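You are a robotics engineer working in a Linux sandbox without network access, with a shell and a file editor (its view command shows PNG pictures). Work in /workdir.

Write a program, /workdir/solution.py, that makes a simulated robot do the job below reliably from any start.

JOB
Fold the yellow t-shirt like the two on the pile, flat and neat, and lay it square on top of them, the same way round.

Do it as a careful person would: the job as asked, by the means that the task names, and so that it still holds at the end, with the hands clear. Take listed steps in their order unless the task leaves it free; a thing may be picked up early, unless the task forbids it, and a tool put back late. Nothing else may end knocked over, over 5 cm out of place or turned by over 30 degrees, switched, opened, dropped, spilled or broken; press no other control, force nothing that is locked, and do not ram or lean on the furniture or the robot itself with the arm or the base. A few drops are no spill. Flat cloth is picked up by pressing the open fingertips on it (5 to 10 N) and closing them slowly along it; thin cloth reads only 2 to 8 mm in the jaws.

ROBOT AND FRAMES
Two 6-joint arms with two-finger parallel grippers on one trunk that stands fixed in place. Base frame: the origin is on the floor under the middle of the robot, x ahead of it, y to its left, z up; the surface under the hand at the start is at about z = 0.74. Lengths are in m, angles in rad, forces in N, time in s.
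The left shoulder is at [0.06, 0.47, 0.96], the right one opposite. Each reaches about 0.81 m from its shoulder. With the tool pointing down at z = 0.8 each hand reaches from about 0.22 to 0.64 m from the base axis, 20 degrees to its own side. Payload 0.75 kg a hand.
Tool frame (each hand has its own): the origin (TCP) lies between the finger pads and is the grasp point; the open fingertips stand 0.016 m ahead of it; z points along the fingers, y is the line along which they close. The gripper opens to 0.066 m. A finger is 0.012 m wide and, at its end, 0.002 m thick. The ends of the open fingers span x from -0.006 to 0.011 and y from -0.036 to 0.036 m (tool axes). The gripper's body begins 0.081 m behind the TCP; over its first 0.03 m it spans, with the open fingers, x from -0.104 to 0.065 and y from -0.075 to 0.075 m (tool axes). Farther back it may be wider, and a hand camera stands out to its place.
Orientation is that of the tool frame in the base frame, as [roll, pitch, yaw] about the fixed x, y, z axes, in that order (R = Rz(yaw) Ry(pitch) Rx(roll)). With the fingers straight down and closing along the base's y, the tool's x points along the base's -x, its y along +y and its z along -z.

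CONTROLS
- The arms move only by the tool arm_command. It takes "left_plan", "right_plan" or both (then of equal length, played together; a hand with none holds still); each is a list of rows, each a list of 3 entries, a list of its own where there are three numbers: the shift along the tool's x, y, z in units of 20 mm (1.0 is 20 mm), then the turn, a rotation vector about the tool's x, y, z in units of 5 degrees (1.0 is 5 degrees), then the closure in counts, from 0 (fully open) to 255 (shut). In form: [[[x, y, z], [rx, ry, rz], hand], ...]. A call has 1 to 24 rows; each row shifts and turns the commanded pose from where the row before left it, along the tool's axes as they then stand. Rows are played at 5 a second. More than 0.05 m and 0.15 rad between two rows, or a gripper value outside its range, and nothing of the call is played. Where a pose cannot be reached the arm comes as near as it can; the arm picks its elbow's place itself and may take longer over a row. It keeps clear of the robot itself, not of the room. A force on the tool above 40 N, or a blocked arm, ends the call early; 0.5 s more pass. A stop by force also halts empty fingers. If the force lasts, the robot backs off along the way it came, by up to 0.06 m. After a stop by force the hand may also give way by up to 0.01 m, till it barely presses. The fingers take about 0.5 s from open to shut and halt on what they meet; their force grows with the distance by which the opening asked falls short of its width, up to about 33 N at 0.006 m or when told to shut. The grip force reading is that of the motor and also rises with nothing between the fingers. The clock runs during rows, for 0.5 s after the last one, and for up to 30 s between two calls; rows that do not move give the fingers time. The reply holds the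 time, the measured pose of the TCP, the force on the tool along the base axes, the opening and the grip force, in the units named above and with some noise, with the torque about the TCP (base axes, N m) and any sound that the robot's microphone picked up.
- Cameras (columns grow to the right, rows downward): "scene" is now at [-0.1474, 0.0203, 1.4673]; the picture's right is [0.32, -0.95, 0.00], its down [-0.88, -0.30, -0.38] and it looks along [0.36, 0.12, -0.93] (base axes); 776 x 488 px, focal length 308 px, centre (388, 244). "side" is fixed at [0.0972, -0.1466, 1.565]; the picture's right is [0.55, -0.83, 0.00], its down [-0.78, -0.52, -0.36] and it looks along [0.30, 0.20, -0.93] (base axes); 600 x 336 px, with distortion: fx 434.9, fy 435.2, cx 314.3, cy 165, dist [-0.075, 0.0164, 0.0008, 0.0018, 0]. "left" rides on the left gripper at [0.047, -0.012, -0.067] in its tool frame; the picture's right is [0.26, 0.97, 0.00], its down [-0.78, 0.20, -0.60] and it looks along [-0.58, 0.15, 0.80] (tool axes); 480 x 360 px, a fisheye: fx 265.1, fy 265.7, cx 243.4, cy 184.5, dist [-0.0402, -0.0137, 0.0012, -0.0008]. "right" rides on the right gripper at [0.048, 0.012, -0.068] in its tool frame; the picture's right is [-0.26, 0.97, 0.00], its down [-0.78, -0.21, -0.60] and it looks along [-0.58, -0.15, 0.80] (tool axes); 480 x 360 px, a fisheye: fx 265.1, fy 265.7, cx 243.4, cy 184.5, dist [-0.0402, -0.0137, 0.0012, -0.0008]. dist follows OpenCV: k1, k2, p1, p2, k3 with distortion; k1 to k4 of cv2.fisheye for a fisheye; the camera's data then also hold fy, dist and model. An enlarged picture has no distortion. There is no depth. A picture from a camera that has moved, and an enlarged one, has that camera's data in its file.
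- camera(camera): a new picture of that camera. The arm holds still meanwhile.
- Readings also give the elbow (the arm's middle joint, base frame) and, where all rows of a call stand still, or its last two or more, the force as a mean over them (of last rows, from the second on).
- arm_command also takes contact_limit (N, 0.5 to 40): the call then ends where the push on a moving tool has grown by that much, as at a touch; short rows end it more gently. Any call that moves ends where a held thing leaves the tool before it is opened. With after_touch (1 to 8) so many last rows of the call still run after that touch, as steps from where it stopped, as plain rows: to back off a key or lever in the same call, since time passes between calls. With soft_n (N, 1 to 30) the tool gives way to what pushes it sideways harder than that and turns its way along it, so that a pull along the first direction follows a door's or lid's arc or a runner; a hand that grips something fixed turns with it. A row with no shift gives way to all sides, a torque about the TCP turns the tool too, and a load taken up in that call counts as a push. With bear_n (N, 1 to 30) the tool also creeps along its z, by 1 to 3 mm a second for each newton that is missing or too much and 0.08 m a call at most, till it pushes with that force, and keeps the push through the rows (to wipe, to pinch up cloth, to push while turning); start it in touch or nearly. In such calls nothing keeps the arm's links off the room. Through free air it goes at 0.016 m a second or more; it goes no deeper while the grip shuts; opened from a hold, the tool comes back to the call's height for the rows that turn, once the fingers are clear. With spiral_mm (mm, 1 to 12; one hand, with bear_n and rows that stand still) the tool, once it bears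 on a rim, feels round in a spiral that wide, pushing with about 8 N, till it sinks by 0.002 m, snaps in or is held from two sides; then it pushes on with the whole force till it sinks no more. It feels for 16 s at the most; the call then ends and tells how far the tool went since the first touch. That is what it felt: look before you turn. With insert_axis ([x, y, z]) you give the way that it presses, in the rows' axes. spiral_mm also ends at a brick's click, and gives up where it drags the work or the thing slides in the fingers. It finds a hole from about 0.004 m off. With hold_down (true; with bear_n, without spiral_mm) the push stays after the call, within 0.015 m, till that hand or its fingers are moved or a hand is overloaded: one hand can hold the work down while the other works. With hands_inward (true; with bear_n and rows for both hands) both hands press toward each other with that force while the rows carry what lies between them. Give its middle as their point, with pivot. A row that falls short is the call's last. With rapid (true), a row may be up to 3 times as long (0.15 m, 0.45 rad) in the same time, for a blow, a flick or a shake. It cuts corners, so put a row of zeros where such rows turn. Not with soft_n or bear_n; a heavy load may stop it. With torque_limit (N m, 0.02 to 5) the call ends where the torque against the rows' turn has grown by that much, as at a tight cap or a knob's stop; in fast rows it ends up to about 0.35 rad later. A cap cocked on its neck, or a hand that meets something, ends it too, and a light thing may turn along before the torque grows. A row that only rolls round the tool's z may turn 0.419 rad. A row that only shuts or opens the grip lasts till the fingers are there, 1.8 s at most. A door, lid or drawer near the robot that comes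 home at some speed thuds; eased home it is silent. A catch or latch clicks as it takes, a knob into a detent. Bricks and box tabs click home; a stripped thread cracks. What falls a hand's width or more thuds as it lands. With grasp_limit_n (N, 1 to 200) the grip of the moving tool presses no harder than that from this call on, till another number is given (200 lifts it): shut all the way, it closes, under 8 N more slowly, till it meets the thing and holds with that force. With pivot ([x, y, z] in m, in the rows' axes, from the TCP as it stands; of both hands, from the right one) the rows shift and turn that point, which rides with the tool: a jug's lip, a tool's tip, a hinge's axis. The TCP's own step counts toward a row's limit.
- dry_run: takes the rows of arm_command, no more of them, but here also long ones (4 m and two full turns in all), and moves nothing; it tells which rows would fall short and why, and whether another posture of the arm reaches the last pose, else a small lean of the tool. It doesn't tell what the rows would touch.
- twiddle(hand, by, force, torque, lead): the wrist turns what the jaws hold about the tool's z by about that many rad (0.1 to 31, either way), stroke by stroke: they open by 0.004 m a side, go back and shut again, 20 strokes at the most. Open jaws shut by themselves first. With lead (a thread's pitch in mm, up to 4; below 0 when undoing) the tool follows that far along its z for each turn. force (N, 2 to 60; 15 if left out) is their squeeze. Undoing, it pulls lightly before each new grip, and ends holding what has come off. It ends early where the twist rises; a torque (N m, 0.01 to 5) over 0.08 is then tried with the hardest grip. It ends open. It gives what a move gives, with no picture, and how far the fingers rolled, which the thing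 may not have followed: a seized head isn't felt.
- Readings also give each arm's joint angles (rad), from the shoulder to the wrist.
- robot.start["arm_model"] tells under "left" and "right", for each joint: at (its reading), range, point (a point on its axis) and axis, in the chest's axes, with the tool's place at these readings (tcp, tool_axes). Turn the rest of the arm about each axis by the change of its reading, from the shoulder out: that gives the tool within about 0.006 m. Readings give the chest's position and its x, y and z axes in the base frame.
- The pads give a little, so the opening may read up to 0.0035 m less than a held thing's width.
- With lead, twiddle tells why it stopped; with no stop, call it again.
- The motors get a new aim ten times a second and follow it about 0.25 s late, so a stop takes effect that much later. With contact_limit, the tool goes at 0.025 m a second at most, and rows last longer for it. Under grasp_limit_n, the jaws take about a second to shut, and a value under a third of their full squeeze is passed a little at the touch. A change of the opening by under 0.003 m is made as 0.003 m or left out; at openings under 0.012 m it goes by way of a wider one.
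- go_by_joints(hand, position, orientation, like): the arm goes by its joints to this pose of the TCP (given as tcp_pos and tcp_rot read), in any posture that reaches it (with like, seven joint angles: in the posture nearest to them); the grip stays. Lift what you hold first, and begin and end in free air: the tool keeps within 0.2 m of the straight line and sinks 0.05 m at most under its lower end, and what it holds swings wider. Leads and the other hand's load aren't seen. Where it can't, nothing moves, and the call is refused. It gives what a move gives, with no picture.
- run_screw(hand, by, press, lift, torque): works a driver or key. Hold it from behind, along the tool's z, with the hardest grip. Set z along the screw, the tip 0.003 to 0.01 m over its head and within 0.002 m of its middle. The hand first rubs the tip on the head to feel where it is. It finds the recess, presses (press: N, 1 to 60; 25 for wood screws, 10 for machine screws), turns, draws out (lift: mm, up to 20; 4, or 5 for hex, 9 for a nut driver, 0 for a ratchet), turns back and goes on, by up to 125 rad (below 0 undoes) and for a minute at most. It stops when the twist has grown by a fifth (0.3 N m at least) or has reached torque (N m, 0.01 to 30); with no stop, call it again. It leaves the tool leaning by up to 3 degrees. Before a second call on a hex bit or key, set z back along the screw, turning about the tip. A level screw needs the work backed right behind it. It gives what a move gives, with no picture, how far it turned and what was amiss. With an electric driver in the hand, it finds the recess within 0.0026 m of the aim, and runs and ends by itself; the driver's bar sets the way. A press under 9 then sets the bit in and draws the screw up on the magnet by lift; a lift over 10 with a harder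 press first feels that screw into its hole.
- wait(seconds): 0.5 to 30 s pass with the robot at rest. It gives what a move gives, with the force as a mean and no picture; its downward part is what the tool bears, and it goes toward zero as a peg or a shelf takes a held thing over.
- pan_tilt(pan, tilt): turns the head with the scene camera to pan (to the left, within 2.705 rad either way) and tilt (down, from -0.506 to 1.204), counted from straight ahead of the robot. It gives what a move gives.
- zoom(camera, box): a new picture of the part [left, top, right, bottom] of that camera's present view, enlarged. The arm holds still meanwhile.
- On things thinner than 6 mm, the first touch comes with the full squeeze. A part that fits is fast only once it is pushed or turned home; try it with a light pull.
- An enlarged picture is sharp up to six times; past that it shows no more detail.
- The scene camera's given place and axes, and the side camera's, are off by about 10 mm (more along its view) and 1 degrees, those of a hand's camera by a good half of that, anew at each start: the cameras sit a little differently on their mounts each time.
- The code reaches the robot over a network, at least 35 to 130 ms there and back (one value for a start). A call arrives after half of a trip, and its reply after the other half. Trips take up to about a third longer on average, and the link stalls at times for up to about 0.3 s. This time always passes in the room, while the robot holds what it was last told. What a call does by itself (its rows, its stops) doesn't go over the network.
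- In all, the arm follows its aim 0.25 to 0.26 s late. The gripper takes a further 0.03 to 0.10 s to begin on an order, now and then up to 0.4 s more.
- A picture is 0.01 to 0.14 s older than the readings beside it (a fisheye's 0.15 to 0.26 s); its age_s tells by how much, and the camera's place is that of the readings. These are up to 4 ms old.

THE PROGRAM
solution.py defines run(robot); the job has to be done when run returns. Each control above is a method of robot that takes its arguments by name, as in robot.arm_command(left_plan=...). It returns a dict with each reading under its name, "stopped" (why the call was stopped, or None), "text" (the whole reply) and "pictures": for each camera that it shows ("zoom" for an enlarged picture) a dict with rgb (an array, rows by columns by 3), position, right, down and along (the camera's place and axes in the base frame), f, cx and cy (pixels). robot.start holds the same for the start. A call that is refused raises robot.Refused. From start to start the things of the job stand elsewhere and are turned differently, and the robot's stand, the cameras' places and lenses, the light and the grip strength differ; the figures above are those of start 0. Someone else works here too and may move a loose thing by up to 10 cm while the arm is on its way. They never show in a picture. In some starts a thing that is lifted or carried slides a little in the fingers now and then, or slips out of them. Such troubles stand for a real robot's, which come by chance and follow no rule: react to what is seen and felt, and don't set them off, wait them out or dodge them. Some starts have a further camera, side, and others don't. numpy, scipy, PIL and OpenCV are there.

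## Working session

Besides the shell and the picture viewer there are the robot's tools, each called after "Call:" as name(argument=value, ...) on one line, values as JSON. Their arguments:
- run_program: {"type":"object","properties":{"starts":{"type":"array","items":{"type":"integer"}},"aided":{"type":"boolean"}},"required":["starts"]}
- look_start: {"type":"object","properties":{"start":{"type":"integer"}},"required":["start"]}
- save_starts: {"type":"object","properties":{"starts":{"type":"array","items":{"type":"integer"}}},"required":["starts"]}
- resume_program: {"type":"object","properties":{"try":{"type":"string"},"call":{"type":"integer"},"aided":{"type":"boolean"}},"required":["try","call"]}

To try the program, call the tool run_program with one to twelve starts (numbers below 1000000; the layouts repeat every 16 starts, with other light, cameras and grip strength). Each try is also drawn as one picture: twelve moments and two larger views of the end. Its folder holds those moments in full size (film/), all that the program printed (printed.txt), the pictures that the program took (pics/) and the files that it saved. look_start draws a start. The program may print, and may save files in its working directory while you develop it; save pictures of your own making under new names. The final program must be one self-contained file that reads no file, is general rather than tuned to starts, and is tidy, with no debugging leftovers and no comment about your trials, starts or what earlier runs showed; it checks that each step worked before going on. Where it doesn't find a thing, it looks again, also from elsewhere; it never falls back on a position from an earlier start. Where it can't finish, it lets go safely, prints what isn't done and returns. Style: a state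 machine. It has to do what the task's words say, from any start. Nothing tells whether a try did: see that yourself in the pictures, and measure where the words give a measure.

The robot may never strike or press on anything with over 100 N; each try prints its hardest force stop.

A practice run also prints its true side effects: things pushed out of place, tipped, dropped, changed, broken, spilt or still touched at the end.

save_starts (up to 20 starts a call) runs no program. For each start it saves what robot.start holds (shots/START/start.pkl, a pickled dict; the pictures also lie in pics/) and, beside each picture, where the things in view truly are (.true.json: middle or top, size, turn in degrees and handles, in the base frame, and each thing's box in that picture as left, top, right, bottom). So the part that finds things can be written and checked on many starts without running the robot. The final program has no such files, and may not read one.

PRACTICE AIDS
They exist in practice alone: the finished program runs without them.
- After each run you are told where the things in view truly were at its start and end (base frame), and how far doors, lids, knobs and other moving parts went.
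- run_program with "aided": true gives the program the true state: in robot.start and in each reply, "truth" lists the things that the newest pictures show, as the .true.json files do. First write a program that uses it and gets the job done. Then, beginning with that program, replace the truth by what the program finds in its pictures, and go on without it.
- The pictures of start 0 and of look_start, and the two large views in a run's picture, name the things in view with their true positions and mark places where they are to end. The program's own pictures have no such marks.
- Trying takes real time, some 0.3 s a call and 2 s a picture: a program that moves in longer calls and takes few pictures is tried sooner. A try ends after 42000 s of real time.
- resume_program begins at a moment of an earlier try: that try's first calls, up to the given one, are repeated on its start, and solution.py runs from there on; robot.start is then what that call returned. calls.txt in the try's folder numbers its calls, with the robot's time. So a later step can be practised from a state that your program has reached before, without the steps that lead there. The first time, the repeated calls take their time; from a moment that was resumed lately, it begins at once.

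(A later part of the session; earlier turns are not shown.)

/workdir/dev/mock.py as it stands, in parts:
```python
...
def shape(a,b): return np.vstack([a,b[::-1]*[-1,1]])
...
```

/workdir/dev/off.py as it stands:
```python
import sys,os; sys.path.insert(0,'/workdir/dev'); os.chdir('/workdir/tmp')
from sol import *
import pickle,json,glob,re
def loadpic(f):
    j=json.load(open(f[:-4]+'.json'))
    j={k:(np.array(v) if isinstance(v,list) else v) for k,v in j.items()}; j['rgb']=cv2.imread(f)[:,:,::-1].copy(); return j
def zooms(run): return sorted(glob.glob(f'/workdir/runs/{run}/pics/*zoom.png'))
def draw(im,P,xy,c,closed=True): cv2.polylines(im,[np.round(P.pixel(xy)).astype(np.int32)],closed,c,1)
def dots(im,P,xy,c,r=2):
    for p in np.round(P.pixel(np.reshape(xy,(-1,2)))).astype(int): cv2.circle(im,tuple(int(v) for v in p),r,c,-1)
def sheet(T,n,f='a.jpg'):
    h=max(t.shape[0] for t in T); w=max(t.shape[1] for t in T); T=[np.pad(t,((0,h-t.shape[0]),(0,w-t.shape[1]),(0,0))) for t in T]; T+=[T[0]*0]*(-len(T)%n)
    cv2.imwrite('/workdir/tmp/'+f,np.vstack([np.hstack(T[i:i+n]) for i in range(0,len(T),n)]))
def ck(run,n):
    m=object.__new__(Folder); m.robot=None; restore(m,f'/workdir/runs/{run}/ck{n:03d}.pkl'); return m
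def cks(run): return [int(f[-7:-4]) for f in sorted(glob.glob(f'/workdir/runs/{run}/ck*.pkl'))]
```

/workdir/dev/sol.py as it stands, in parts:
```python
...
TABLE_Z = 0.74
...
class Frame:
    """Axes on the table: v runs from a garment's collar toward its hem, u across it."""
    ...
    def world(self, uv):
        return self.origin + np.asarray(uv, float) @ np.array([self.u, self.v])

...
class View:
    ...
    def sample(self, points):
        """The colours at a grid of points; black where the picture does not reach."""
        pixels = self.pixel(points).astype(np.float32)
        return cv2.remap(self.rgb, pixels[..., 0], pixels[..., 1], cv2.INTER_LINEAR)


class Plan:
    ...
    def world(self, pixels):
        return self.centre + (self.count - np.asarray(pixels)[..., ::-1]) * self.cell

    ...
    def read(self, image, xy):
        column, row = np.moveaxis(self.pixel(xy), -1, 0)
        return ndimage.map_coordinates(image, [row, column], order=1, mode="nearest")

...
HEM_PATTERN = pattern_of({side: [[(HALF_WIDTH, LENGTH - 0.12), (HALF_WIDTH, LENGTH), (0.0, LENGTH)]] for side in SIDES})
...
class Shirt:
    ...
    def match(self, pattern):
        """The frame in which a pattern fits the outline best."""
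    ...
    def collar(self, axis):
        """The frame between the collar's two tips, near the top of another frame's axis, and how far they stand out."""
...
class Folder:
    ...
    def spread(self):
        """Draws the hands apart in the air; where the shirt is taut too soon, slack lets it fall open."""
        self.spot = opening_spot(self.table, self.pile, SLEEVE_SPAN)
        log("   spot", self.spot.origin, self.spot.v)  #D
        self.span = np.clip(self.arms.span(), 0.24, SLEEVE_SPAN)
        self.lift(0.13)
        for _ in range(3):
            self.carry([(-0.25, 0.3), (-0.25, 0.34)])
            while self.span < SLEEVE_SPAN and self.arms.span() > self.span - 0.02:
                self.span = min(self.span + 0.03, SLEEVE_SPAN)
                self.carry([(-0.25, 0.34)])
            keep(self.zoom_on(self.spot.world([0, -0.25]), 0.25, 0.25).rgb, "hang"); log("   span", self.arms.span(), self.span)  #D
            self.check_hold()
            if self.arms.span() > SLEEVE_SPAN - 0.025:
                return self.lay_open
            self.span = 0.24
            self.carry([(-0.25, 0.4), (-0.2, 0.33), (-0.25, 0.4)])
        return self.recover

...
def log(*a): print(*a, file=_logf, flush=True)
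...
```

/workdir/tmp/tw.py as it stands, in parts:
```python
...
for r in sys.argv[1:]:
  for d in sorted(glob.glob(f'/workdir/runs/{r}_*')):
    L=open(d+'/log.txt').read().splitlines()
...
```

```bash
cd /workdir; sed -n '/STATE open_heap call=12/,/STATE assess call=27/p' runs/042_start124/log.txt | cut -c1-260; sed -n '/STATE take_strip/,/STATE flatten/p' runs/042_start124/log.txt | cut -c1-260;  sed -n '/STATE hang_by_crease/,/STATE hang_by_edge call=47/p' runs/042_start129/log.txt | cut -c1-260
```

```text
STATE open_heap call=12 t=11.7 real=40
   pinch left meet [0.403 0.113] place [0.397 0.113] cost 0.28 fingers [ 0.008 -0.295 -0.955] y [1.    0.027 0.   ] right meet [ 0.442 -0.09 ] place [ 0.448 -0.092] cost 0.19 fingers [ 0.104  0.276 -0.955] y [-0.935  0.353  0.   ]
  . t=15.7 real=48 n=12 l:[0.396 0.115 0.789] lag[-1  2  4] F[-4  2  3] o=40.0 r:[ 0.448 -0.095  0.787] lag[ 0 -3  2] F[-3 -2  2] o=45.1
  . t=17.1 real=78 n=3 l:[0.398 0.112 0.744] lag[0 0 6] F[-6  6  8] o=40.2 r:[ 0.448 -0.094  0.748] lag[ 1 -4 10] F[-18 -17  21] o=45.9
  . t=18.7 real=151 n=9 l:[0.4   0.107 0.744] lag[ -3  -6 -26] F[ 6 -6  2] o=11.9 r:[ 0.442 -0.091  0.748] lag[  1  -3 -22] F[2 1 5] o=28.4
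   TEXT ['time_s: 18.7', 'stops so far: 1, the hardest at 51 N', 'stopped in row 6 (right hand): the force on the tool passed its limit at 51 N (the readings are from after the stop); the commanded pose is now the measured one']
  . t=21.2 real=255 n=9 l:[0.401 0.113 0.761] lag[-3  1 -9] F[ 6 -6 -8] o=3.8 r:[ 0.438 -0.09   0.757] lag[ -4  -2 -13] F[ 1  1 -7] o=0.0
   RETRY ['right']
  . t=22.2 real=291 n=1 r:[ 0.439 -0.089  0.759] lag[ -2  -1 -11] F[ 7  7 -6] o=45.1
  . t=23.4 real=326 n=3 r:[ 0.448 -0.083  0.748] lag[ 0  0 10] F[-14 -14  17] o=45.9
  . t=25.9 real=387 n=9 r:[ 0.442 -0.082  0.759] lag[  0  -1 -11] F[ 8  7 -7] o=0.0
   RETRY ['right']
  . t=26.9 real=415 n=1 r:[ 0.441 -0.082  0.759] lag[ -1  -1 -11] F[ 6  5 -7] o=44.6
  . t=28.1 real=459 n=3 r:[ 0.451 -0.072  0.749] lag[ 2  4 11] F[-7 -6 12] o=44.8
  . t=30.6 real=543 n=9 r:[ 0.443 -0.074  0.761] lag[-1  0 -9] F[ 9  9 -7] o=0.0
   FAILED the right hand holds no cloth
STATE recover call=23 t=30.6 real=543
STATE release call=23 t=30.6 real=543
  . t=32.7 real=588 n=2 l:[0.404 0.139 0.793] lag[ 1  1 -7] F[ 7 -6 -6] o=31.6 r:[ 0.446 -0.1    0.791] lag[ 2 -2 -9] F[ 9  7 -5] o=32.1
  . t=35.7 real=600 n=12 l:[0.237 0.498 1.006] lag[-3 -2 -4] F[ 1  1 -4] o=31.6 r:[ 0.234 -0.499  1.002] lag[-6  1 -8] F[ 0 -1 -5] o=32.1
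   restated left [-0.004 -0.001 -0.004] None
   restated right [-0.003  0.001 -0.005] None
STATE assess call=27 t=37.4 real=604
STATE take_strip call=75 t=107.8 real=1701
   pinch left meet [0.444 0.154] place [0.438 0.154] cost 0.36 fingers [-0.017 -0.479 -0.878] y [ 0.999 -0.035  0.   ] right meet [0.44  0.034] place [0.434 0.035] cost 0.36 fingers [ 0.02   0.564 -0.825] y [-0.999  0.035  0.   ]
  . t=112.1 real=1706 n=15 l:[0.44  0.154 0.791] lag[1 0 6] F[-3  2  3] o=58.1 r:[0.434 0.032 0.786] lag[-1 -3  1] F[-9 -8  4] o=57.8
  . t=113.4 real=1718 n=3 l:[0.441 0.152 0.748] lag[ 3 -2 10] F[-7  5 12] o=58.1 r:[0.439 0.041 0.756] lag[ 4  5 18] F[-7 -8 15] o=57.8
  . t=115.9 real=1760 n=9 l:[0.441 0.154 0.761] lag[-3  1 -9] F[ 5 -2 -7] o=3.8 r:[0.437 0.035 0.757] lag[ -4  -1 -13] F[11 12 -6] o=3.5
   RETRY ['left', 'right']
  . t=117.7 real=1788 n=1 l:[0.441 0.154 0.761] lag[-3  0 -9] F[ 2 -1  0] o=58.3 r:[0.437 0.034 0.757] lag[ -4  -3 -13] F[11 11 -6] o=58.3
  . t=119.0 real=1808 n=3 l:[0.443 0.148 0.749] lag[ 5 -2 11] F[-3  4 11] o=58.3 r:[0.441 0.042 0.756] lag[ 6  2 18] F[-6 -8 15] o=58.6
  . t=121.9 real=1862 n=9 l:[0.442 0.149 0.762] lag[-2  0 -8] F[ 7 -4 -7] o=5.1 r:[0.438 0.038 0.757] lag[ -3  -2 -13] F[ 8 10 -5] o=4.3
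STATE lay_on_pile call=82 t=121.9 real=1862
  . t=124.2 real=1903 n=8 l:[0.44  0.156 1.   ] lag[ -4  -3 -10] F[ 2 -2 -6] o=5.1 r:[0.439 0.027 0.994] lag[ -1   1 -16] F[ 2  3 -5] o=4.3
   pile ends [29.323 32.537 36.203 32.989] [0.897 0.897 1.484 0.722]
   pile ends [27.759 32.363 37.091 32.487] [0.793 0.825 1.64  0.742]
   pile again [ 0. -0.]
  . t=127.1 real=1961 n=9 l:[ 0.513 -0.118  0.981] lag[-1  1  8] F[ 1 -2  4] o=5.1 r:[ 0.56  -0.236  0.98 ] lag[-1  5  7] F[0 0 3] o=4.1
  . t=130.4 real=2042 n=11 l:[ 0.35  -0.181  0.809] lag[7 3 1] F[-2  6  8] o=5.1 r:[ 0.39  -0.302  0.809] lag[-1  4  0] F[ 5  1 -3] o=4.1
  . t=132.8 real=2090 n=6 l:[ 0.329 -0.14   0.87 ] lag[  1   2 -17] F[ 3 -9 -8] o=30.0 r:[ 0.407 -0.346  0.884] lag[ 0  2 -5] F[ 7 -1 -6] o=30.0
STATE flatten call=92 t=132.8 real=2090
STATE hang_by_crease call=30 t=36.0 real=556
   option 1 left 2.12 0.00 [0.65 0.11] [-1.  0.]
   option 1 right 1.89 0.12 [ 0.57 -0.02] [-0.643  0.766]
   pinch left meet [ 0.575 -0.004] place [0.578 0.002] cost 1.65 fingers [ 0.574 -0.292 -0.765] y [ 0.454  0.891 -0.   ] right meet [0.349 0.003] place [0.349 0.009] cost 0.48 fingers [ 0.564  0.016 -0.825] y [-0.029  1.    -0.   ]
  . t=41.5 real=569 n=17 l:[0.576 0.002 0.787] lag[-2  0  2] F[-9 10  3] o=42.5 r:[0.351 0.005 0.787] lag[ 2 -4  2] F[-3 -8  4] o=42.2
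  . t=42.8 real=585 n=3 l:[ 0.579 -0.002  0.747] lag[ 0 -4  9] F[-11  12   8] o=42.3 r:[0.353 0.01  0.745] lag[ 6 -2  7] F[ -4 -10  11] o=42.2
  . t=45.7 real=658 n=9 l:[ 0.575 -0.002  0.753] lag[ -2   2 -17] F[ 15 -15  -9] o=0.0 r:[0.35 0.   0.76] lag[  3  -5 -10] F[ 4  9 -7] o=3.1
   RETRY ['left']
  . t=46.7 real=690 n=1 l:[ 0.574 -0.001  0.752] lag[ -3   2 -18] F[ 16 -18  -8] o=42.7
  . t=47.9 real=736 n=3 l:[ 0.576 -0.003  0.748] lag[ 0 -4 10] F[-2  1  6] o=42.5
  . t=50.3 real=811 n=9 l:[ 0.572 -0.003  0.754] lag[ -2   1 -16] F[ 14 -16  -9] o=1.7
STATE stretch_crease call=37 t=50.3 real=811
  . t=51.4 real=838 n=2 l:[ 0.571 -0.002  0.8  ] lag[ -2   2 -20] F[ 4 -4 -6] o=1.7 r:[ 0.349 -0.002  0.806] lag[  2  -7 -14] F[ 1  2 -7] o=3.1
  . t=53.8 real=893 n=9 l:[0.602 0.049 1.072] lag[-2 -1  2] F[-16  13  -7] o=1.7 r:[0.282 0.048 1.07 ] lag[ 3 -2  0] F[ -2 -19  -8] o=3.1
  . t=54.6 real=909 n=1 l:[0.608 0.043 1.063] lag[-4 -7 -7] F[ 9 -9  3] o=1.7 r:[0.281 0.047 1.064] lag[ 9 -3 -6] F[ 6 16  6] o=3.1
  . t=55.4 real=923 n=1 l:[0.609 0.039 1.07 ] lag[-10 -11   0] F[-14   9  -4] o=1.7 r:[0.277 0.048 1.061] lag[11 -2 -9] F[ 7 20  6] o=3.1
   span 0.33229589438734586 asked 0.35300000000000004
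STATE tuck_sides call=41 t=55.4 real=923
  . t=60.1 real=1039 n=20 l:[0.611 0.034 0.762] lag[-7 -8  2] F[-16  12   5] o=1.7 r:[0.276 0.041 0.753] lag[11 -6 -7] F[ 9 16 -4] o=3.1
  . t=62.1 real=1081 n=7 l:[0.629 0.024 0.817] lag[ -3   3 -23] F[ 2 -1 -6] o=21.8 r:[0.253 0.02  0.825] lag[  1  -6 -15] F[ 0  1 -7] o=22.1
STATE check_strip call=43 t=62.1 real=1081
  . t=66.1 real=1089 n=17 l:[0.24  0.497 1.006] lag[ 0 -3 -4] F[ 1  0 -5] o=31.6 r:[ 0.236 -0.5    1.007] lag[-4  0 -3] F[-2  2 -5] o=32.1
   truth look [[0.216, 0.136, 0.725], [0.246, 0.041, 0.742], [0.534, 0.095, 0.752], [0.463, 0.071, 0.741]] [0.589, 0.117, 0.75] open 0.47 top 0.771 corners [[0.214, 0.165], [0.237, -0.002], [0.576, 0.005], [0.59, 0.142]]
   pile ends [28.103 30.042 35.64  33.702] [0.842 0.829 1.554 0.775]
   pile ends [27.167 31.612 37.534 33.089] [0.743 0.81  1.696 0.751]
   strip [0.154 0.378] [0.621 0.081] [-0.999  0.035] ends 0.002 0.388
   edge [69. 64. 64. 62. 65. 67. 70. 73. 76. 79.]
   edge [71. 72. 76. 75. 74. 76. 75. 77. 77. 77.]
   strip collar 0.008691570440644295 [-0.027  0.005] print [-0.029  0.101]
   bumps 0.014 off middle 0.025
STATE hang_by_edge call=47 t=66.1 real=1093
```

View /workdir/runs/042_start124/mont0.jpg

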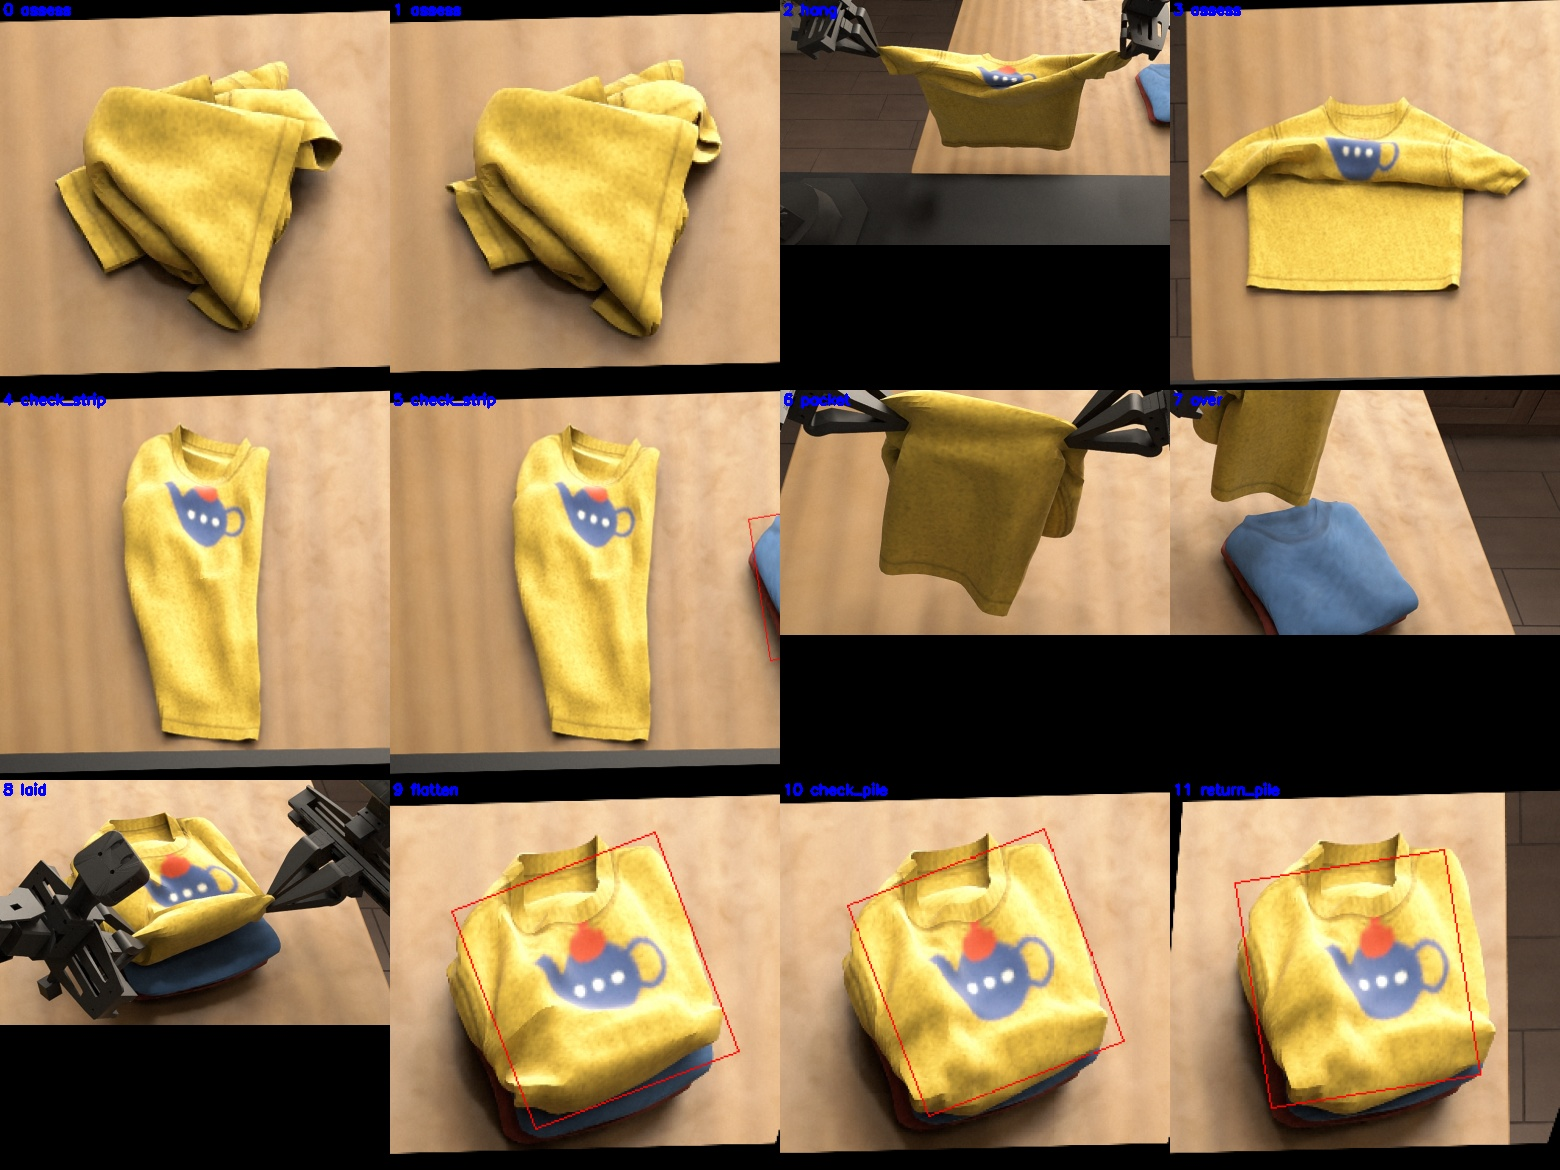

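View /workdir/runs/042_start129/mont0.jpg

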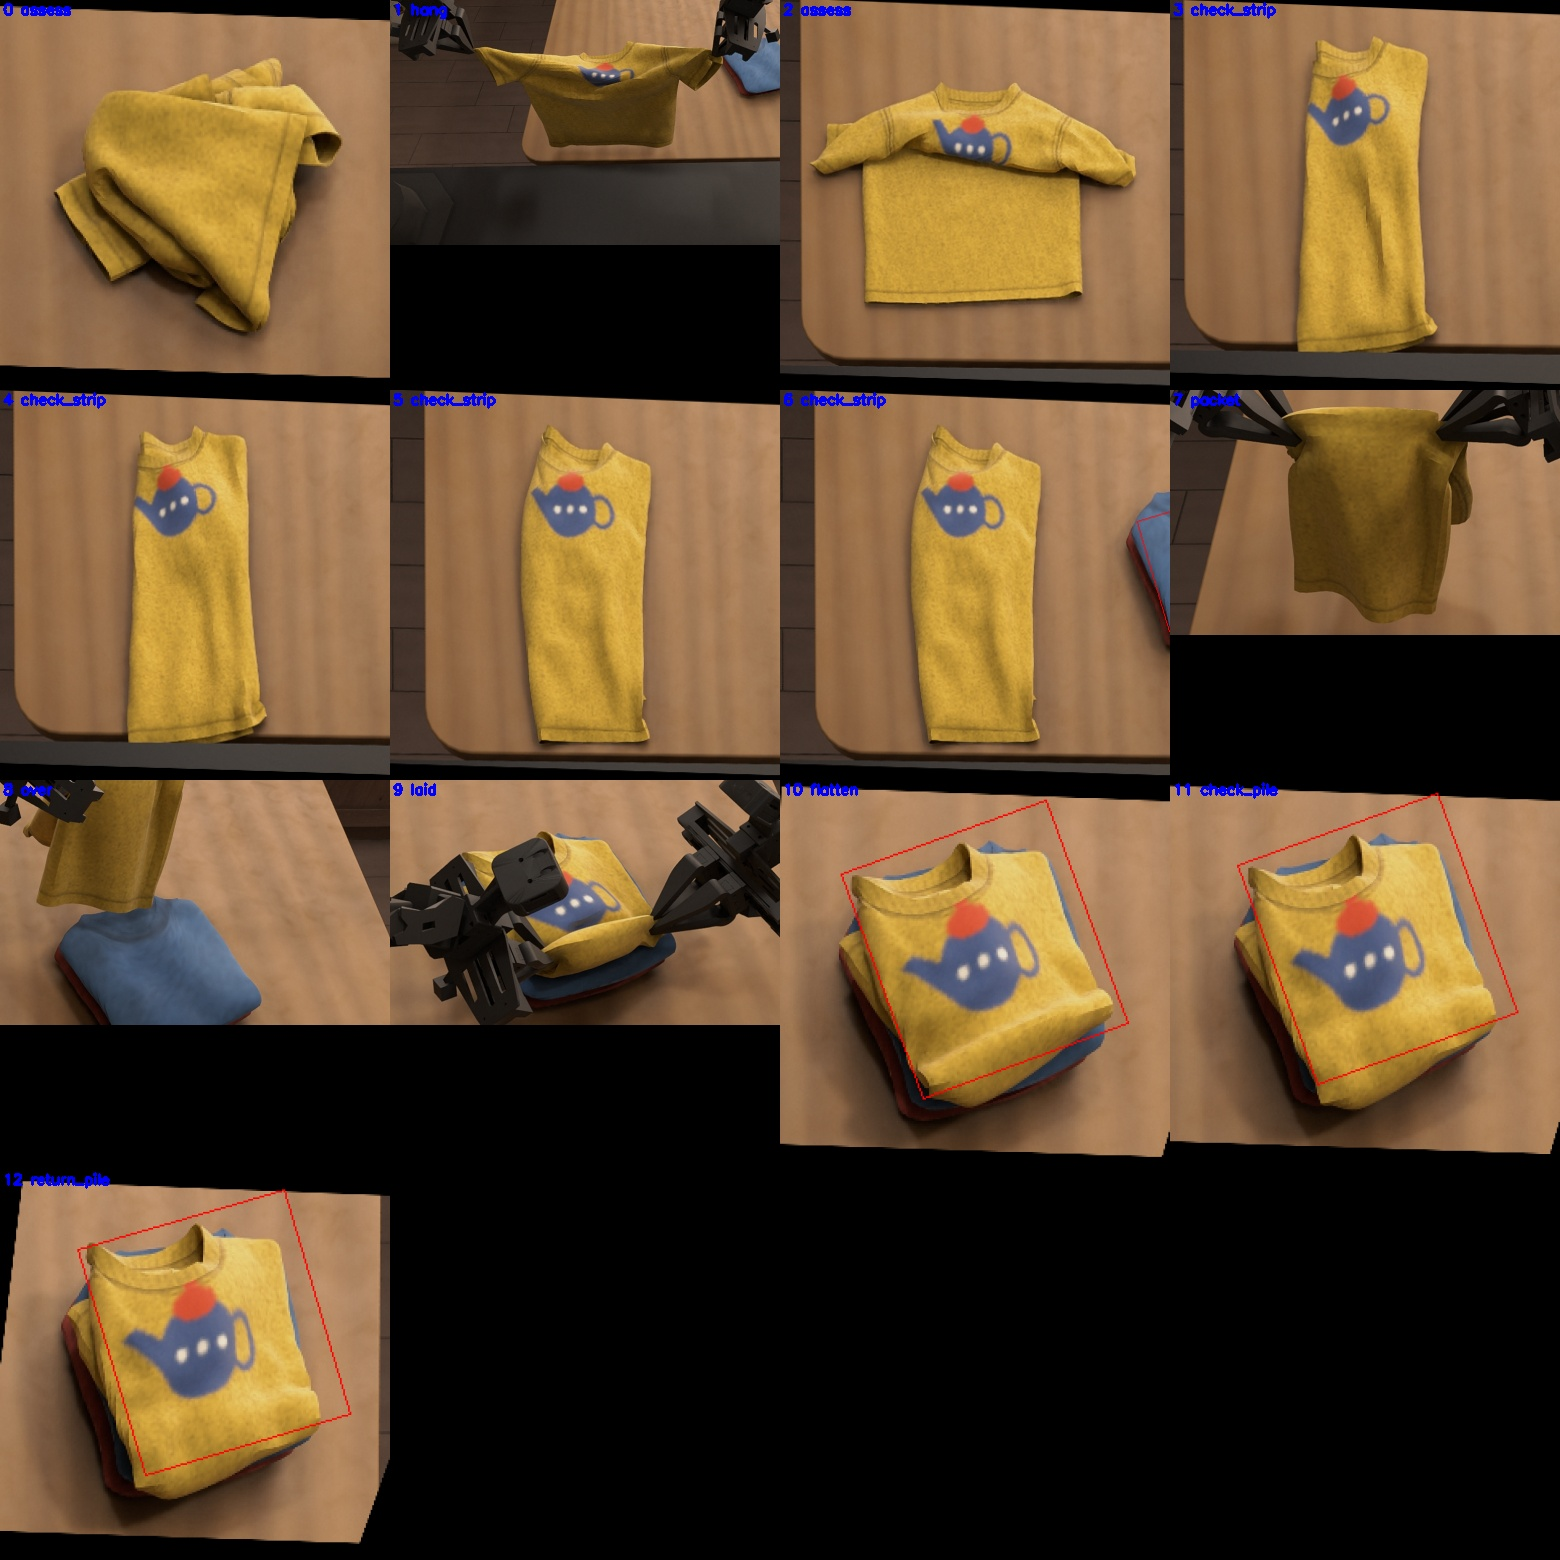

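```bash
cd /workdir/dev; cat > opens.py <<'EOF'
"""opens.py RUN... : the shirt after each lay_open"""
from off import *
T=[]
for r in sys.argv[1:]:
  for d in sorted(glob.glob(f'/workdir/runs/{r}' if '_' in r else f'/workdir/runs/{r}_*')):
    run=d.split('/')[-1]; S=re.findall(r'STATE (\w+) call=(\d+)',open(d+'/log.txt').read())
    k=[i for i,s in enumerate(S) if s[0]=='lay_open']
    for i in k[:1]:
        if i+2>=len(S): continue
        m=ck(run,int(S[i+2][1])); s=m.shirt
        hem=s.match(HEM_PATTERN); col=s.collar(hem.frame)
        f=Frame(m.spot.world([0,-.1]),-m.spot.v)
        g=np.stack(np.meshgrid(np.arange(-160,160),np.arange(-130,130)),-1)*.0015; W=f.world(g)
        im=np.ascontiguousarray(s.plan.view.sample(np.dstack([W,np.full(W.shape[:2],TABLE_Z+.004)]))[:,:,::-1])
        cv2.putText(im,f"{run.replace('start','')} L{int(run.split('start')[1])%16} h{hem.score:.2f} c{col.score*1000:.1f} {S[i+2][0][-7:]}",(3,13),0,.45,(255,0,0),1); T.append(im)
sheet(T,6)
EOF
python3 opens.py 038 039 042
```

```text
(no output)
```

View /workdir/tmp/a.jpg

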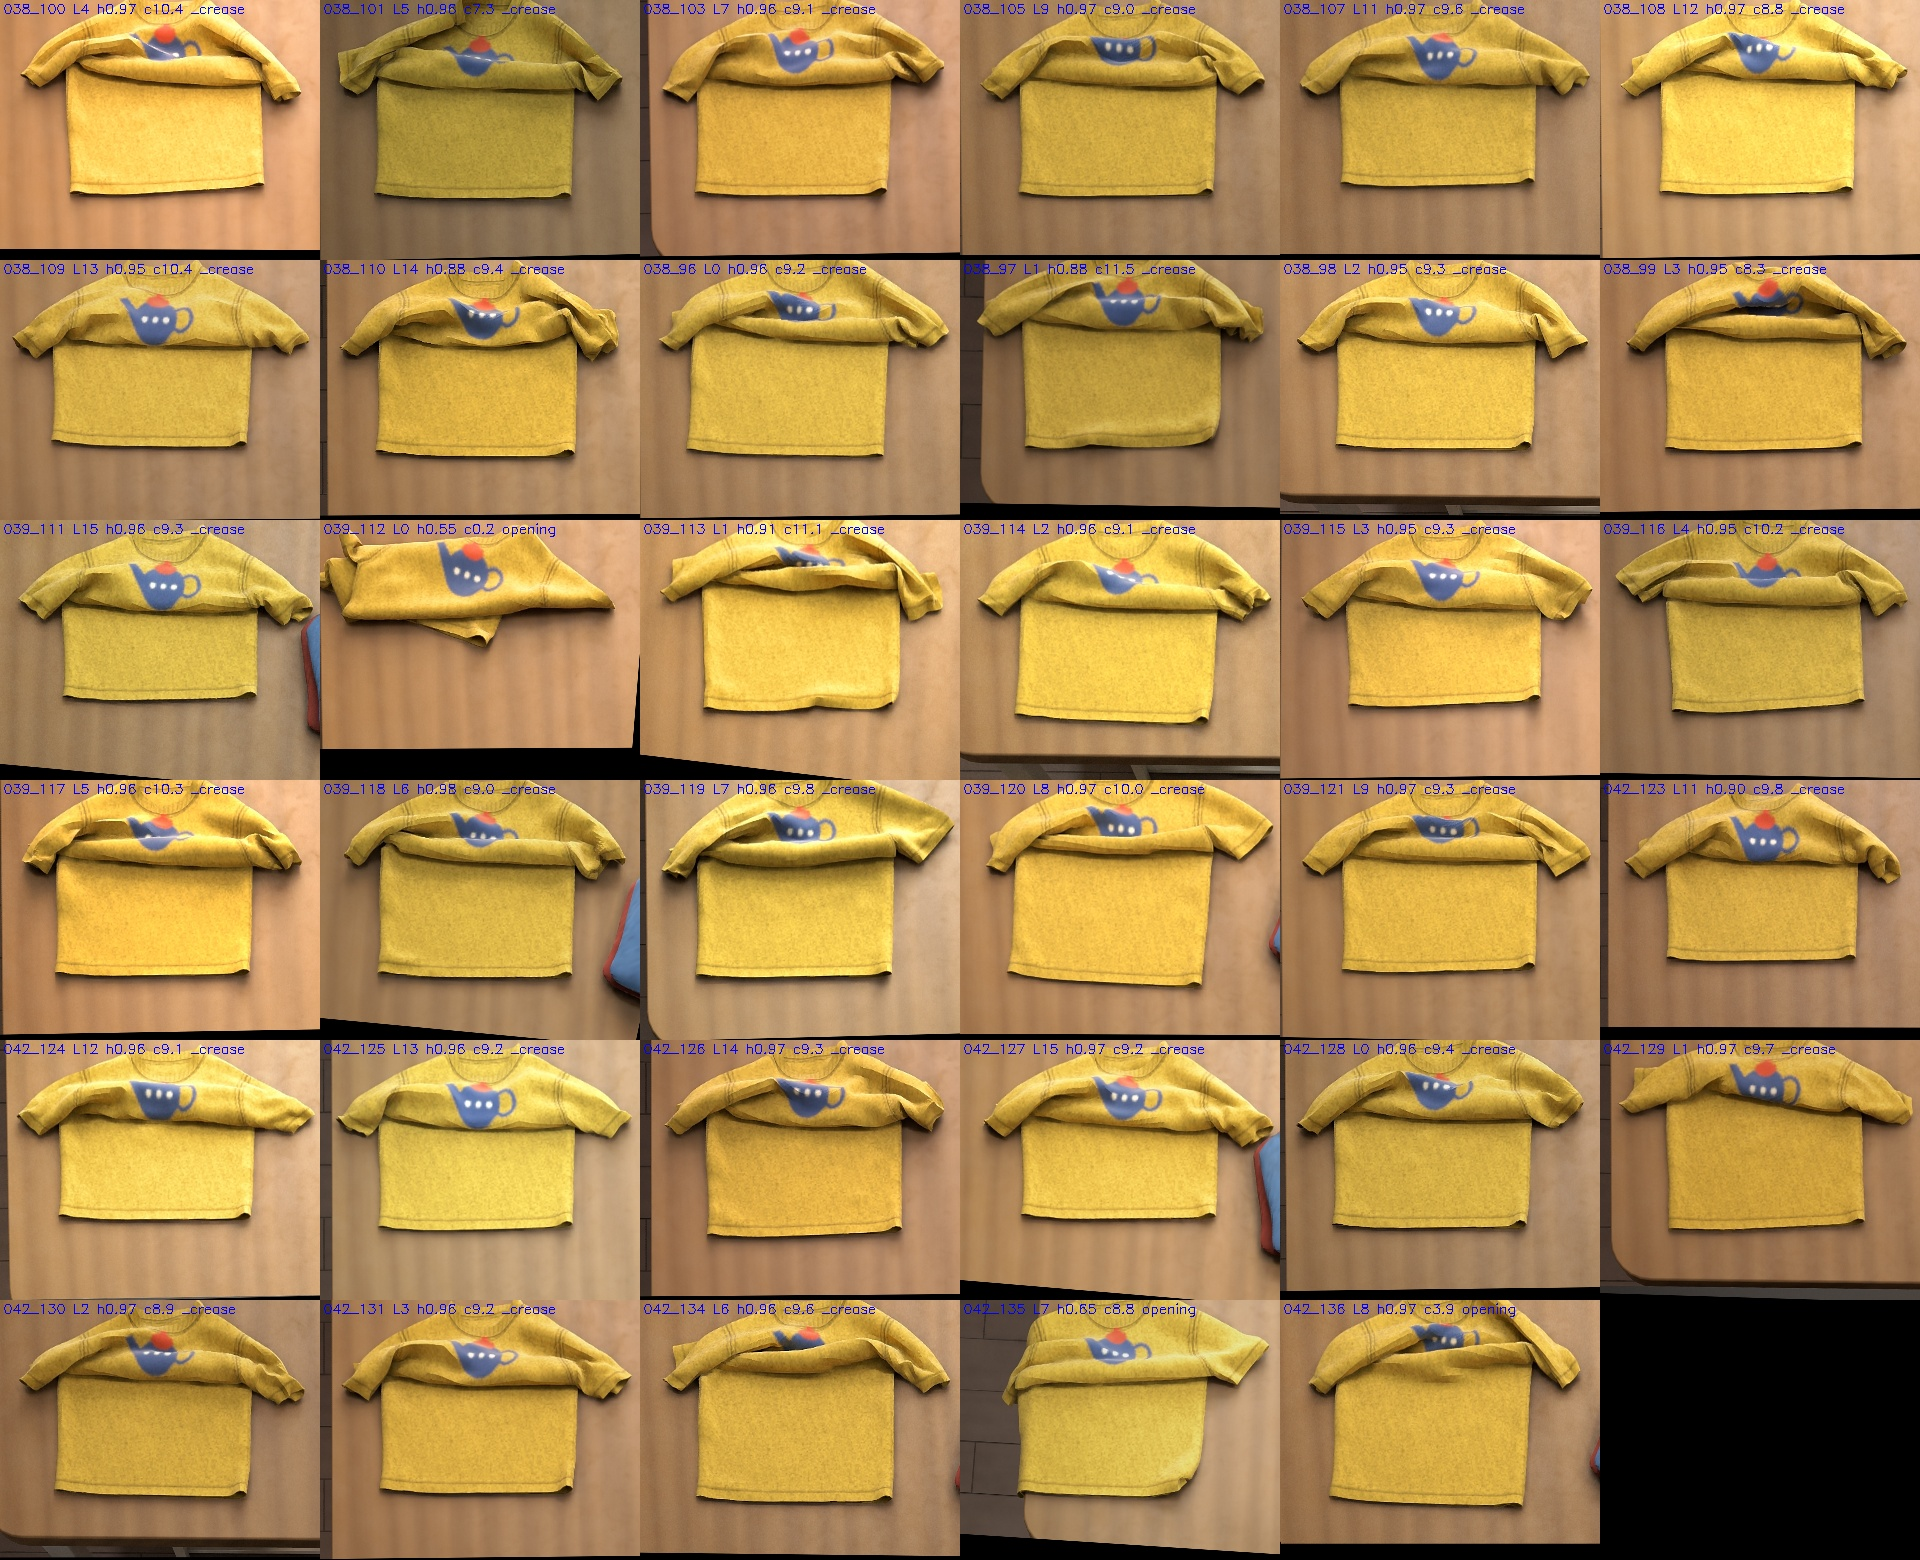

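```bash
cd /workdir; for s in 124 123 127; do sed -n '/STATE hang_by_crease/,/STATE \(fetch\|take_s\)/p' runs/042_start$s/log.txt | grep -v "pile ends" | cut -c1-250; done; ls runs/042_start124 runs/042_start124/film
```

```text
STATE hang_by_crease call=53 t=69.4 real=1298
   option 1 left 1.51 0.00 [0.65 0.11] [-1.  0.]
   pinch left meet [0.565 0.031] place [0.567 0.037] cost 0.85 fingers [ 0.463 -0.124 -0.878] y [ 0.259  0.966 -0.   ] right meet [0.369 0.048] place [0.368 0.054] cost 0.66 fingers [ 0.64   0.073 -0.765] y [-0.113  0.994  0.   ]
  . t=74.5 real=1308 n=16 l:[0.569 0.04  0.787] lag[2 4 2] F[-12  12   2] o=41.8 r:[0.369 0.051 0.788] lag[ 2 -3  3] F[ -5 -11   3] o=42.4
  . t=75.8 real=1324 n=3 l:[0.569 0.036 0.745] lag[3 2 7] F[-10  12   7] o=41.8 r:[0.371 0.054 0.746] lag[ 5 -2  8] F[ -4 -11   8] o=42.4
  . t=78.3 real=1404 n=9 l:[0.563 0.033 0.753] lag[ -1   5 -17] F[ 11 -11  -6] o=4.1 r:[0.368 0.048 0.759] lag[  1  -3 -11] F[ 4 12 -8] o=1.9
STATE stretch_crease call=57 t=78.3 real=1404
  . t=79.3 real=1430 n=2 l:[0.563 0.034 0.8  ] lag[ -1   6 -20] F[ 3 -2 -7] o=4.1 r:[0.368 0.047 0.808] lag[  1  -3 -12] F[ 4 11 -7] o=1.9
  . t=81.4 real=1476 n=7 l:[0.608 0.053 1.053] lag[  3   3 -17] F[ 7 -6 -1] o=4.1 r:[0.278 0.049 1.054] lag[ -1  -1 -16] F[ 1  3 -6] o=1.9
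  . t=82.6 real=1499 n=3 l:[0.611 0.048 1.052] lag[ -1  -2 -18] F[ 20 -18   6] o=4.1 r:[0.276 0.049 1.057] lag[  4  -1 -13] F[ 4 14  0] o=1.9
  . t=83.8 real=1517 n=3 l:[0.614 0.043 1.057] lag[ -5  -7 -13] F[ 16 -16   5] o=4.1 r:[0.272 0.049 1.058] lag[  7  -1 -12] F[ 4  6 -2] o=1.9
  . t=85.1 real=1538 n=3 l:[0.617 0.039 1.063] lag[ -9 -11  -7] F[  9 -11   4] o=4.1 r:[0.27  0.048 1.058] lag[ 11  -2 -12] F[ 7 21  4] o=1.9
   span 0.3469878741990049 asked 0.36700000000000005
STATE tuck_sides call=62 t=85.1 real=1538
  . t=90.0 real=1631 n=21 l:[0.618 0.033 0.765] lag[-7 -9  5] F[-2 -1  3] o=4.1 r:[0.273 0.04  0.753] lag[14 -7 -7] F[10 15 -4] o=1.9
  . t=92.2 real=1659 n=7 l:[0.641 0.027 0.816] lag[  1   6 -24] F[ 1  0 -5] o=21.9 r:[0.244 0.021 0.825] lag[ -1  -5 -15] F[ 0  2 -6] o=21.9
STATE check_strip call=64 t=92.2 real=1659
  . t=96.7 real=1668 n=19 l:[0.235 0.497 1.004] lag[-5 -3 -6] F[ 1  1 -4] o=32.1 r:[ 0.238 -0.5    1.007] lag[-2  0 -3] F[-3  2 -5] o=31.9
   truth look [[0.295, 0.057, 0.742], [0.255, 0.08, 0.742], [0.542, 0.125, 0.761], [0.521, 0.082, 0.741]] [0.619, 0.068, 0.742] open 0.5 top 0.779 corners [[0.23, 0.016], [0.587, -0.005], [0.601, 0.159], [0.242, 0.138]]
   strip [0.177 0.379] [0.637 0.086] [-0.999  0.035] ends 0.012 0.391
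   edge [87. 86. 84. 84. 82. 81. 82. 84. 87. 89.]
   edge [85. 89. 91. 88. 87. 81. 74. 63. 53. 46.]
   strip collar 0.009068065060599222 [0.018 0.007] print [0.005 0.114]
   bumps 0.010 off middle 0.009
STATE fetch_pile call=68 t=96.7 real=1672
STATE hang_by_crease call=30 t=35.1 real=552
   option 1 left 1.47 0.00 [0.65 0.11] [-1.  0.]
   pinch left meet [0.565 0.032] place [0.566 0.038] cost 0.85 fingers [ 0.465 -0.117 -0.878] y [0.243 0.97  0.   ] right meet [0.368 0.039] place [0.368 0.045] cost 0.63 fingers [ 0.644  0.003 -0.765] y [-0.005  1.     0.   ]
  . t=39.8 real=561 n=16 l:[0.566 0.041 0.786] lag[-1  3  1] F[-6  5  3] o=42.6 r:[0.371 0.044 0.787] lag[ 3 -1  2] F[ -4 -14   4] o=42.2
  . t=41.0 real=579 n=3 l:[0.568 0.037 0.744] lag[1 2 6] F[-12  12   6] o=42.6 r:[0.37  0.046 0.747] lag[5 0 9] F[ -4 -10  10] o=42.1
  . t=43.8 real=678 n=9 l:[0.561 0.033 0.75 ] lag[ -4   3 -20] F[ 6 -6 -7] o=4.3 r:[0.366 0.038 0.758] lag[  1  -2 -12] F[ 6 15 -8] o=3.8
STATE stretch_crease call=34 t=43.8 real=678
  . t=44.8 real=709 n=2 l:[0.562 0.032 0.798] lag[ -3   3 -22] F[ 4 -4 -6] o=4.2 r:[0.366 0.037 0.805] lag[  1  -3 -15] F[ 4  7 -8] o=3.8
  . t=46.8 real=758 n=7 l:[0.606 0.05  1.05 ] lag[  2   0 -20] F[ 4 -3 -4] o=4.2 r:[0.282 0.05  1.058] lag[  2   0 -12] F[ 0 -4 -5] o=3.8
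  . t=48.0 real=789 n=3 l:[0.608 0.045 1.057] lag[ -4  -5 -13] F[-7  4 -6] o=4.2 r:[0.28  0.05  1.061] lag[ 7  0 -9] F[ 2  2 -3] o=3.8
  . t=49.1 real=820 n=3 l:[0.611 0.041 1.064] lag[-7 -9 -6] F[-13   8  -6] o=4.2 r:[0.277 0.049 1.061] lag[12 -1 -9] F[ 6 21  5] o=3.8
   span 0.33411583417332263 asked 0.35300000000000004
STATE tuck_sides call=38 t=49.1 real=820
  . t=54.0 real=949 n=21 l:[0.611 0.034 0.76 ] lag[-7 -8  0] F[-15  11   5] o=4.2 r:[0.278 0.041 0.751] lag[12 -6 -9] F[ 9 19 -4] o=3.7
  . t=55.9 real=992 n=7 l:[0.63  0.026 0.816] lag[ -2   5 -24] F[ 2 -1 -6] o=22.2 r:[0.251 0.024 0.824] lag[  0  -3 -16] F[ 1  1 -6] o=21.8
STATE check_strip call=40 t=55.9 real=992
  . t=60.1 real=1001 n=18 l:[0.24  0.499 1.002] lag[ 0 -1 -8] F[ 0  0 -6] o=32.2 r:[ 0.237 -0.498  1.007] lag[-3  2 -3] F[-3  2 -4] o=31.7
   truth look [[0.276, 0.119, 0.742], [0.277, 0.058, 0.742], [0.566, 0.144, 0.752], [0.542, 0.05, 0.741]] [0.644, 0.088, 0.742] open 0.5 top 0.767 corners [[0.274, 0.165], [0.284, 0.008], [0.654, 0.038], [0.64, 0.162]]
   strip [0.159 0.361] [0.646 0.097] [-1.    -0.017] ends 0.012 0.367
   edge [80. 80. 79. 77. 77. 75. 75. 75. 76. 78.]
   edge [75. 77. 77. 78. 79. 80. 80. 78. 78. 76.]
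   strip collar 0.008450924843191878 [0.019 0.003] print [-0.001  0.095]
   bumps 0.006 off middle 0.003
STATE fetch_pile call=44 t=60.1 real=1005
STATE hang_by_crease call=30 t=37.6 real=575
   option 1 left 1.48 0.00 [0.65 0.11] [-1.  0.]
   pinch left meet [0.589 0.062] place [0.59  0.068] cost 0.88 fingers [ 0.473 -0.08  -0.878] y [0.168 0.986 0.   ] right meet [0.388 0.06 ] place [0.387 0.066] cost 0.60 fingers [ 0.642  0.053 -0.765] y [-0.082  0.997  0.   ]
  . t=42.2 real=585 n=16 l:[0.587 0.067 0.786] lag[-2  0  1] F[-11  11   3] o=42.6 r:[0.389 0.064 0.786] lag[ 2 -2  1] F[ -6 -16   4] o=42.6
  . t=43.7 real=606 n=3 l:[0.591 0.065 0.745] lag[-1 -3  7] F[-11  10   7] o=42.6 r:[0.391 0.068 0.748] lag[ 5  0 10] F[-3 -7  8] o=38.8
  . t=46.3 real=686 n=9 l:[0.588 0.066 0.75 ] lag[ -3   4 -20] F[ 15 -13  -7] o=3.6 r:[0.387 0.061 0.758] lag[  1  -1 -12] F[ 6 18 -9] o=3.2
STATE stretch_crease call=34 t=46.3 real=686
  . t=47.3 real=726 n=2 l:[0.586 0.065 0.799] lag[ -4   3 -21] F[10 -9 -5] o=3.6 r:[0.387 0.06  0.809] lag[  0  -2 -11] F[ 7 16 -6] o=3.2
  . t=49.2 real=782 n=7 l:[0.603 0.047 1.048] lag[ -1  -3 -22] F[ 9 -8  1] o=3.6 r:[0.279 0.052 1.055] lag[  0   2 -15] F[ 1  0 -5] o=3.2
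  . t=50.5 real=817 n=3 l:[0.607 0.04  1.049] lag[ -4 -10 -21] F[ 2 -4 -4] o=3.6 r:[0.279 0.05  1.058] lag[  7   0 -12] F[ 4 18  3] o=3.2
  . t=51.8 real=846 n=3 l:[0.61  0.037 1.06 ] lag[ -8 -13 -10] F[  8 -11   5] o=3.6 r:[0.278 0.049 1.059] lag[ 12  -1 -11] F[ 4  4 -4] o=3.2
   span 0.3328160423742519 asked 0.35300000000000004
STATE tuck_sides call=38 t=51.8 real=846
  . t=56.9 real=975 n=22 l:[0.612 0.033 0.763] lag[-7 -9  3] F[-2 -1  4] o=3.6 r:[0.279 0.041 0.752] lag[13 -6 -8] F[10 20 -5] o=3.2
  . t=58.9 real=1029 n=7 l:[0.63  0.025 0.815] lag[ -2   4 -25] F[ 4 -3 -6] o=21.7 r:[0.251 0.021 0.826] lag[ -1  -5 -14] F[ 1  2 -5] o=22.2
STATE check_strip call=40 t=58.9 real=1029
  . t=63.0 real=1040 n=18 l:[0.239 0.499 1.007] lag[-1 -1 -3] F[ 1  1 -4] o=32.7 r:[ 0.237 -0.498  1.005] lag[-3  2 -5] F[-4  3 -6] o=32.1
   truth look [[0.277, 0.149, 0.742], [0.298, 0.065, 0.741], [0.593, 0.106, 0.752], [0.548, 0.044, 0.741]] [0.65, 0.084, 0.742] open 0.54 top 0.772 corners [[0.274, 0.192], [0.284, 0.017], [0.662, 0.037], [0.639, 0.165]]
   strip [0.178 0.373] [0.651 0.095] [-1.     0.026] ends 0.013 0.380
   edge [82. 83. 84. 85. 86. 87. 89. 90. 90. 88.]
   edge [74. 78. 81. 83. 86. 88. 89. 89. 90. 89.]
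   strip collar 0.009757241273974093 [0.019 0.001] print [0.  0.1]
   bumps 0.002 off middle 0.004
STATE take_strip call=44 t=63.0 real=1044
runs/042_start124:
calls.txt
ck000.pkl
ck008.pkl
ck012.pkl
ck023.pkl
ck027.pkl
ck031.pkl
ck039.pkl
ck047.pkl
ck049.pkl
ck053.pkl
ck057.pkl
ck062.pkl
ck064.pkl
ck068.pkl
ck071.pkl
ck075.pkl
ck082.pkl
ck092.pkl
ck099.pkl
ck102.pkl
ck108.pkl
film
film.png
log.txt
mont0.jpg
over.pkl
pics
printed.txt
solution.py
unpatted.pkl
v00_assess.jpg
v01_assess.jpg
v02_hang.jpg
v03_assess.jpg
v04_check_strip.jpg
v05_check_strip.jpg
v06_packet.jpg
v07_over.jpg
v08_laid.jpg
v09_flatten.jpg
v10_check_pile.jpg
v11_return_pile.jpg

runs/042_start124/film:
00_0s.png
01_12s.png
02_28s.png
03_42s.png
04_54s.png
05_64s.png
06_81s.png
07_97s.png
08_112s.png
09_127s.png
10_153s.png
11_167s.png
```

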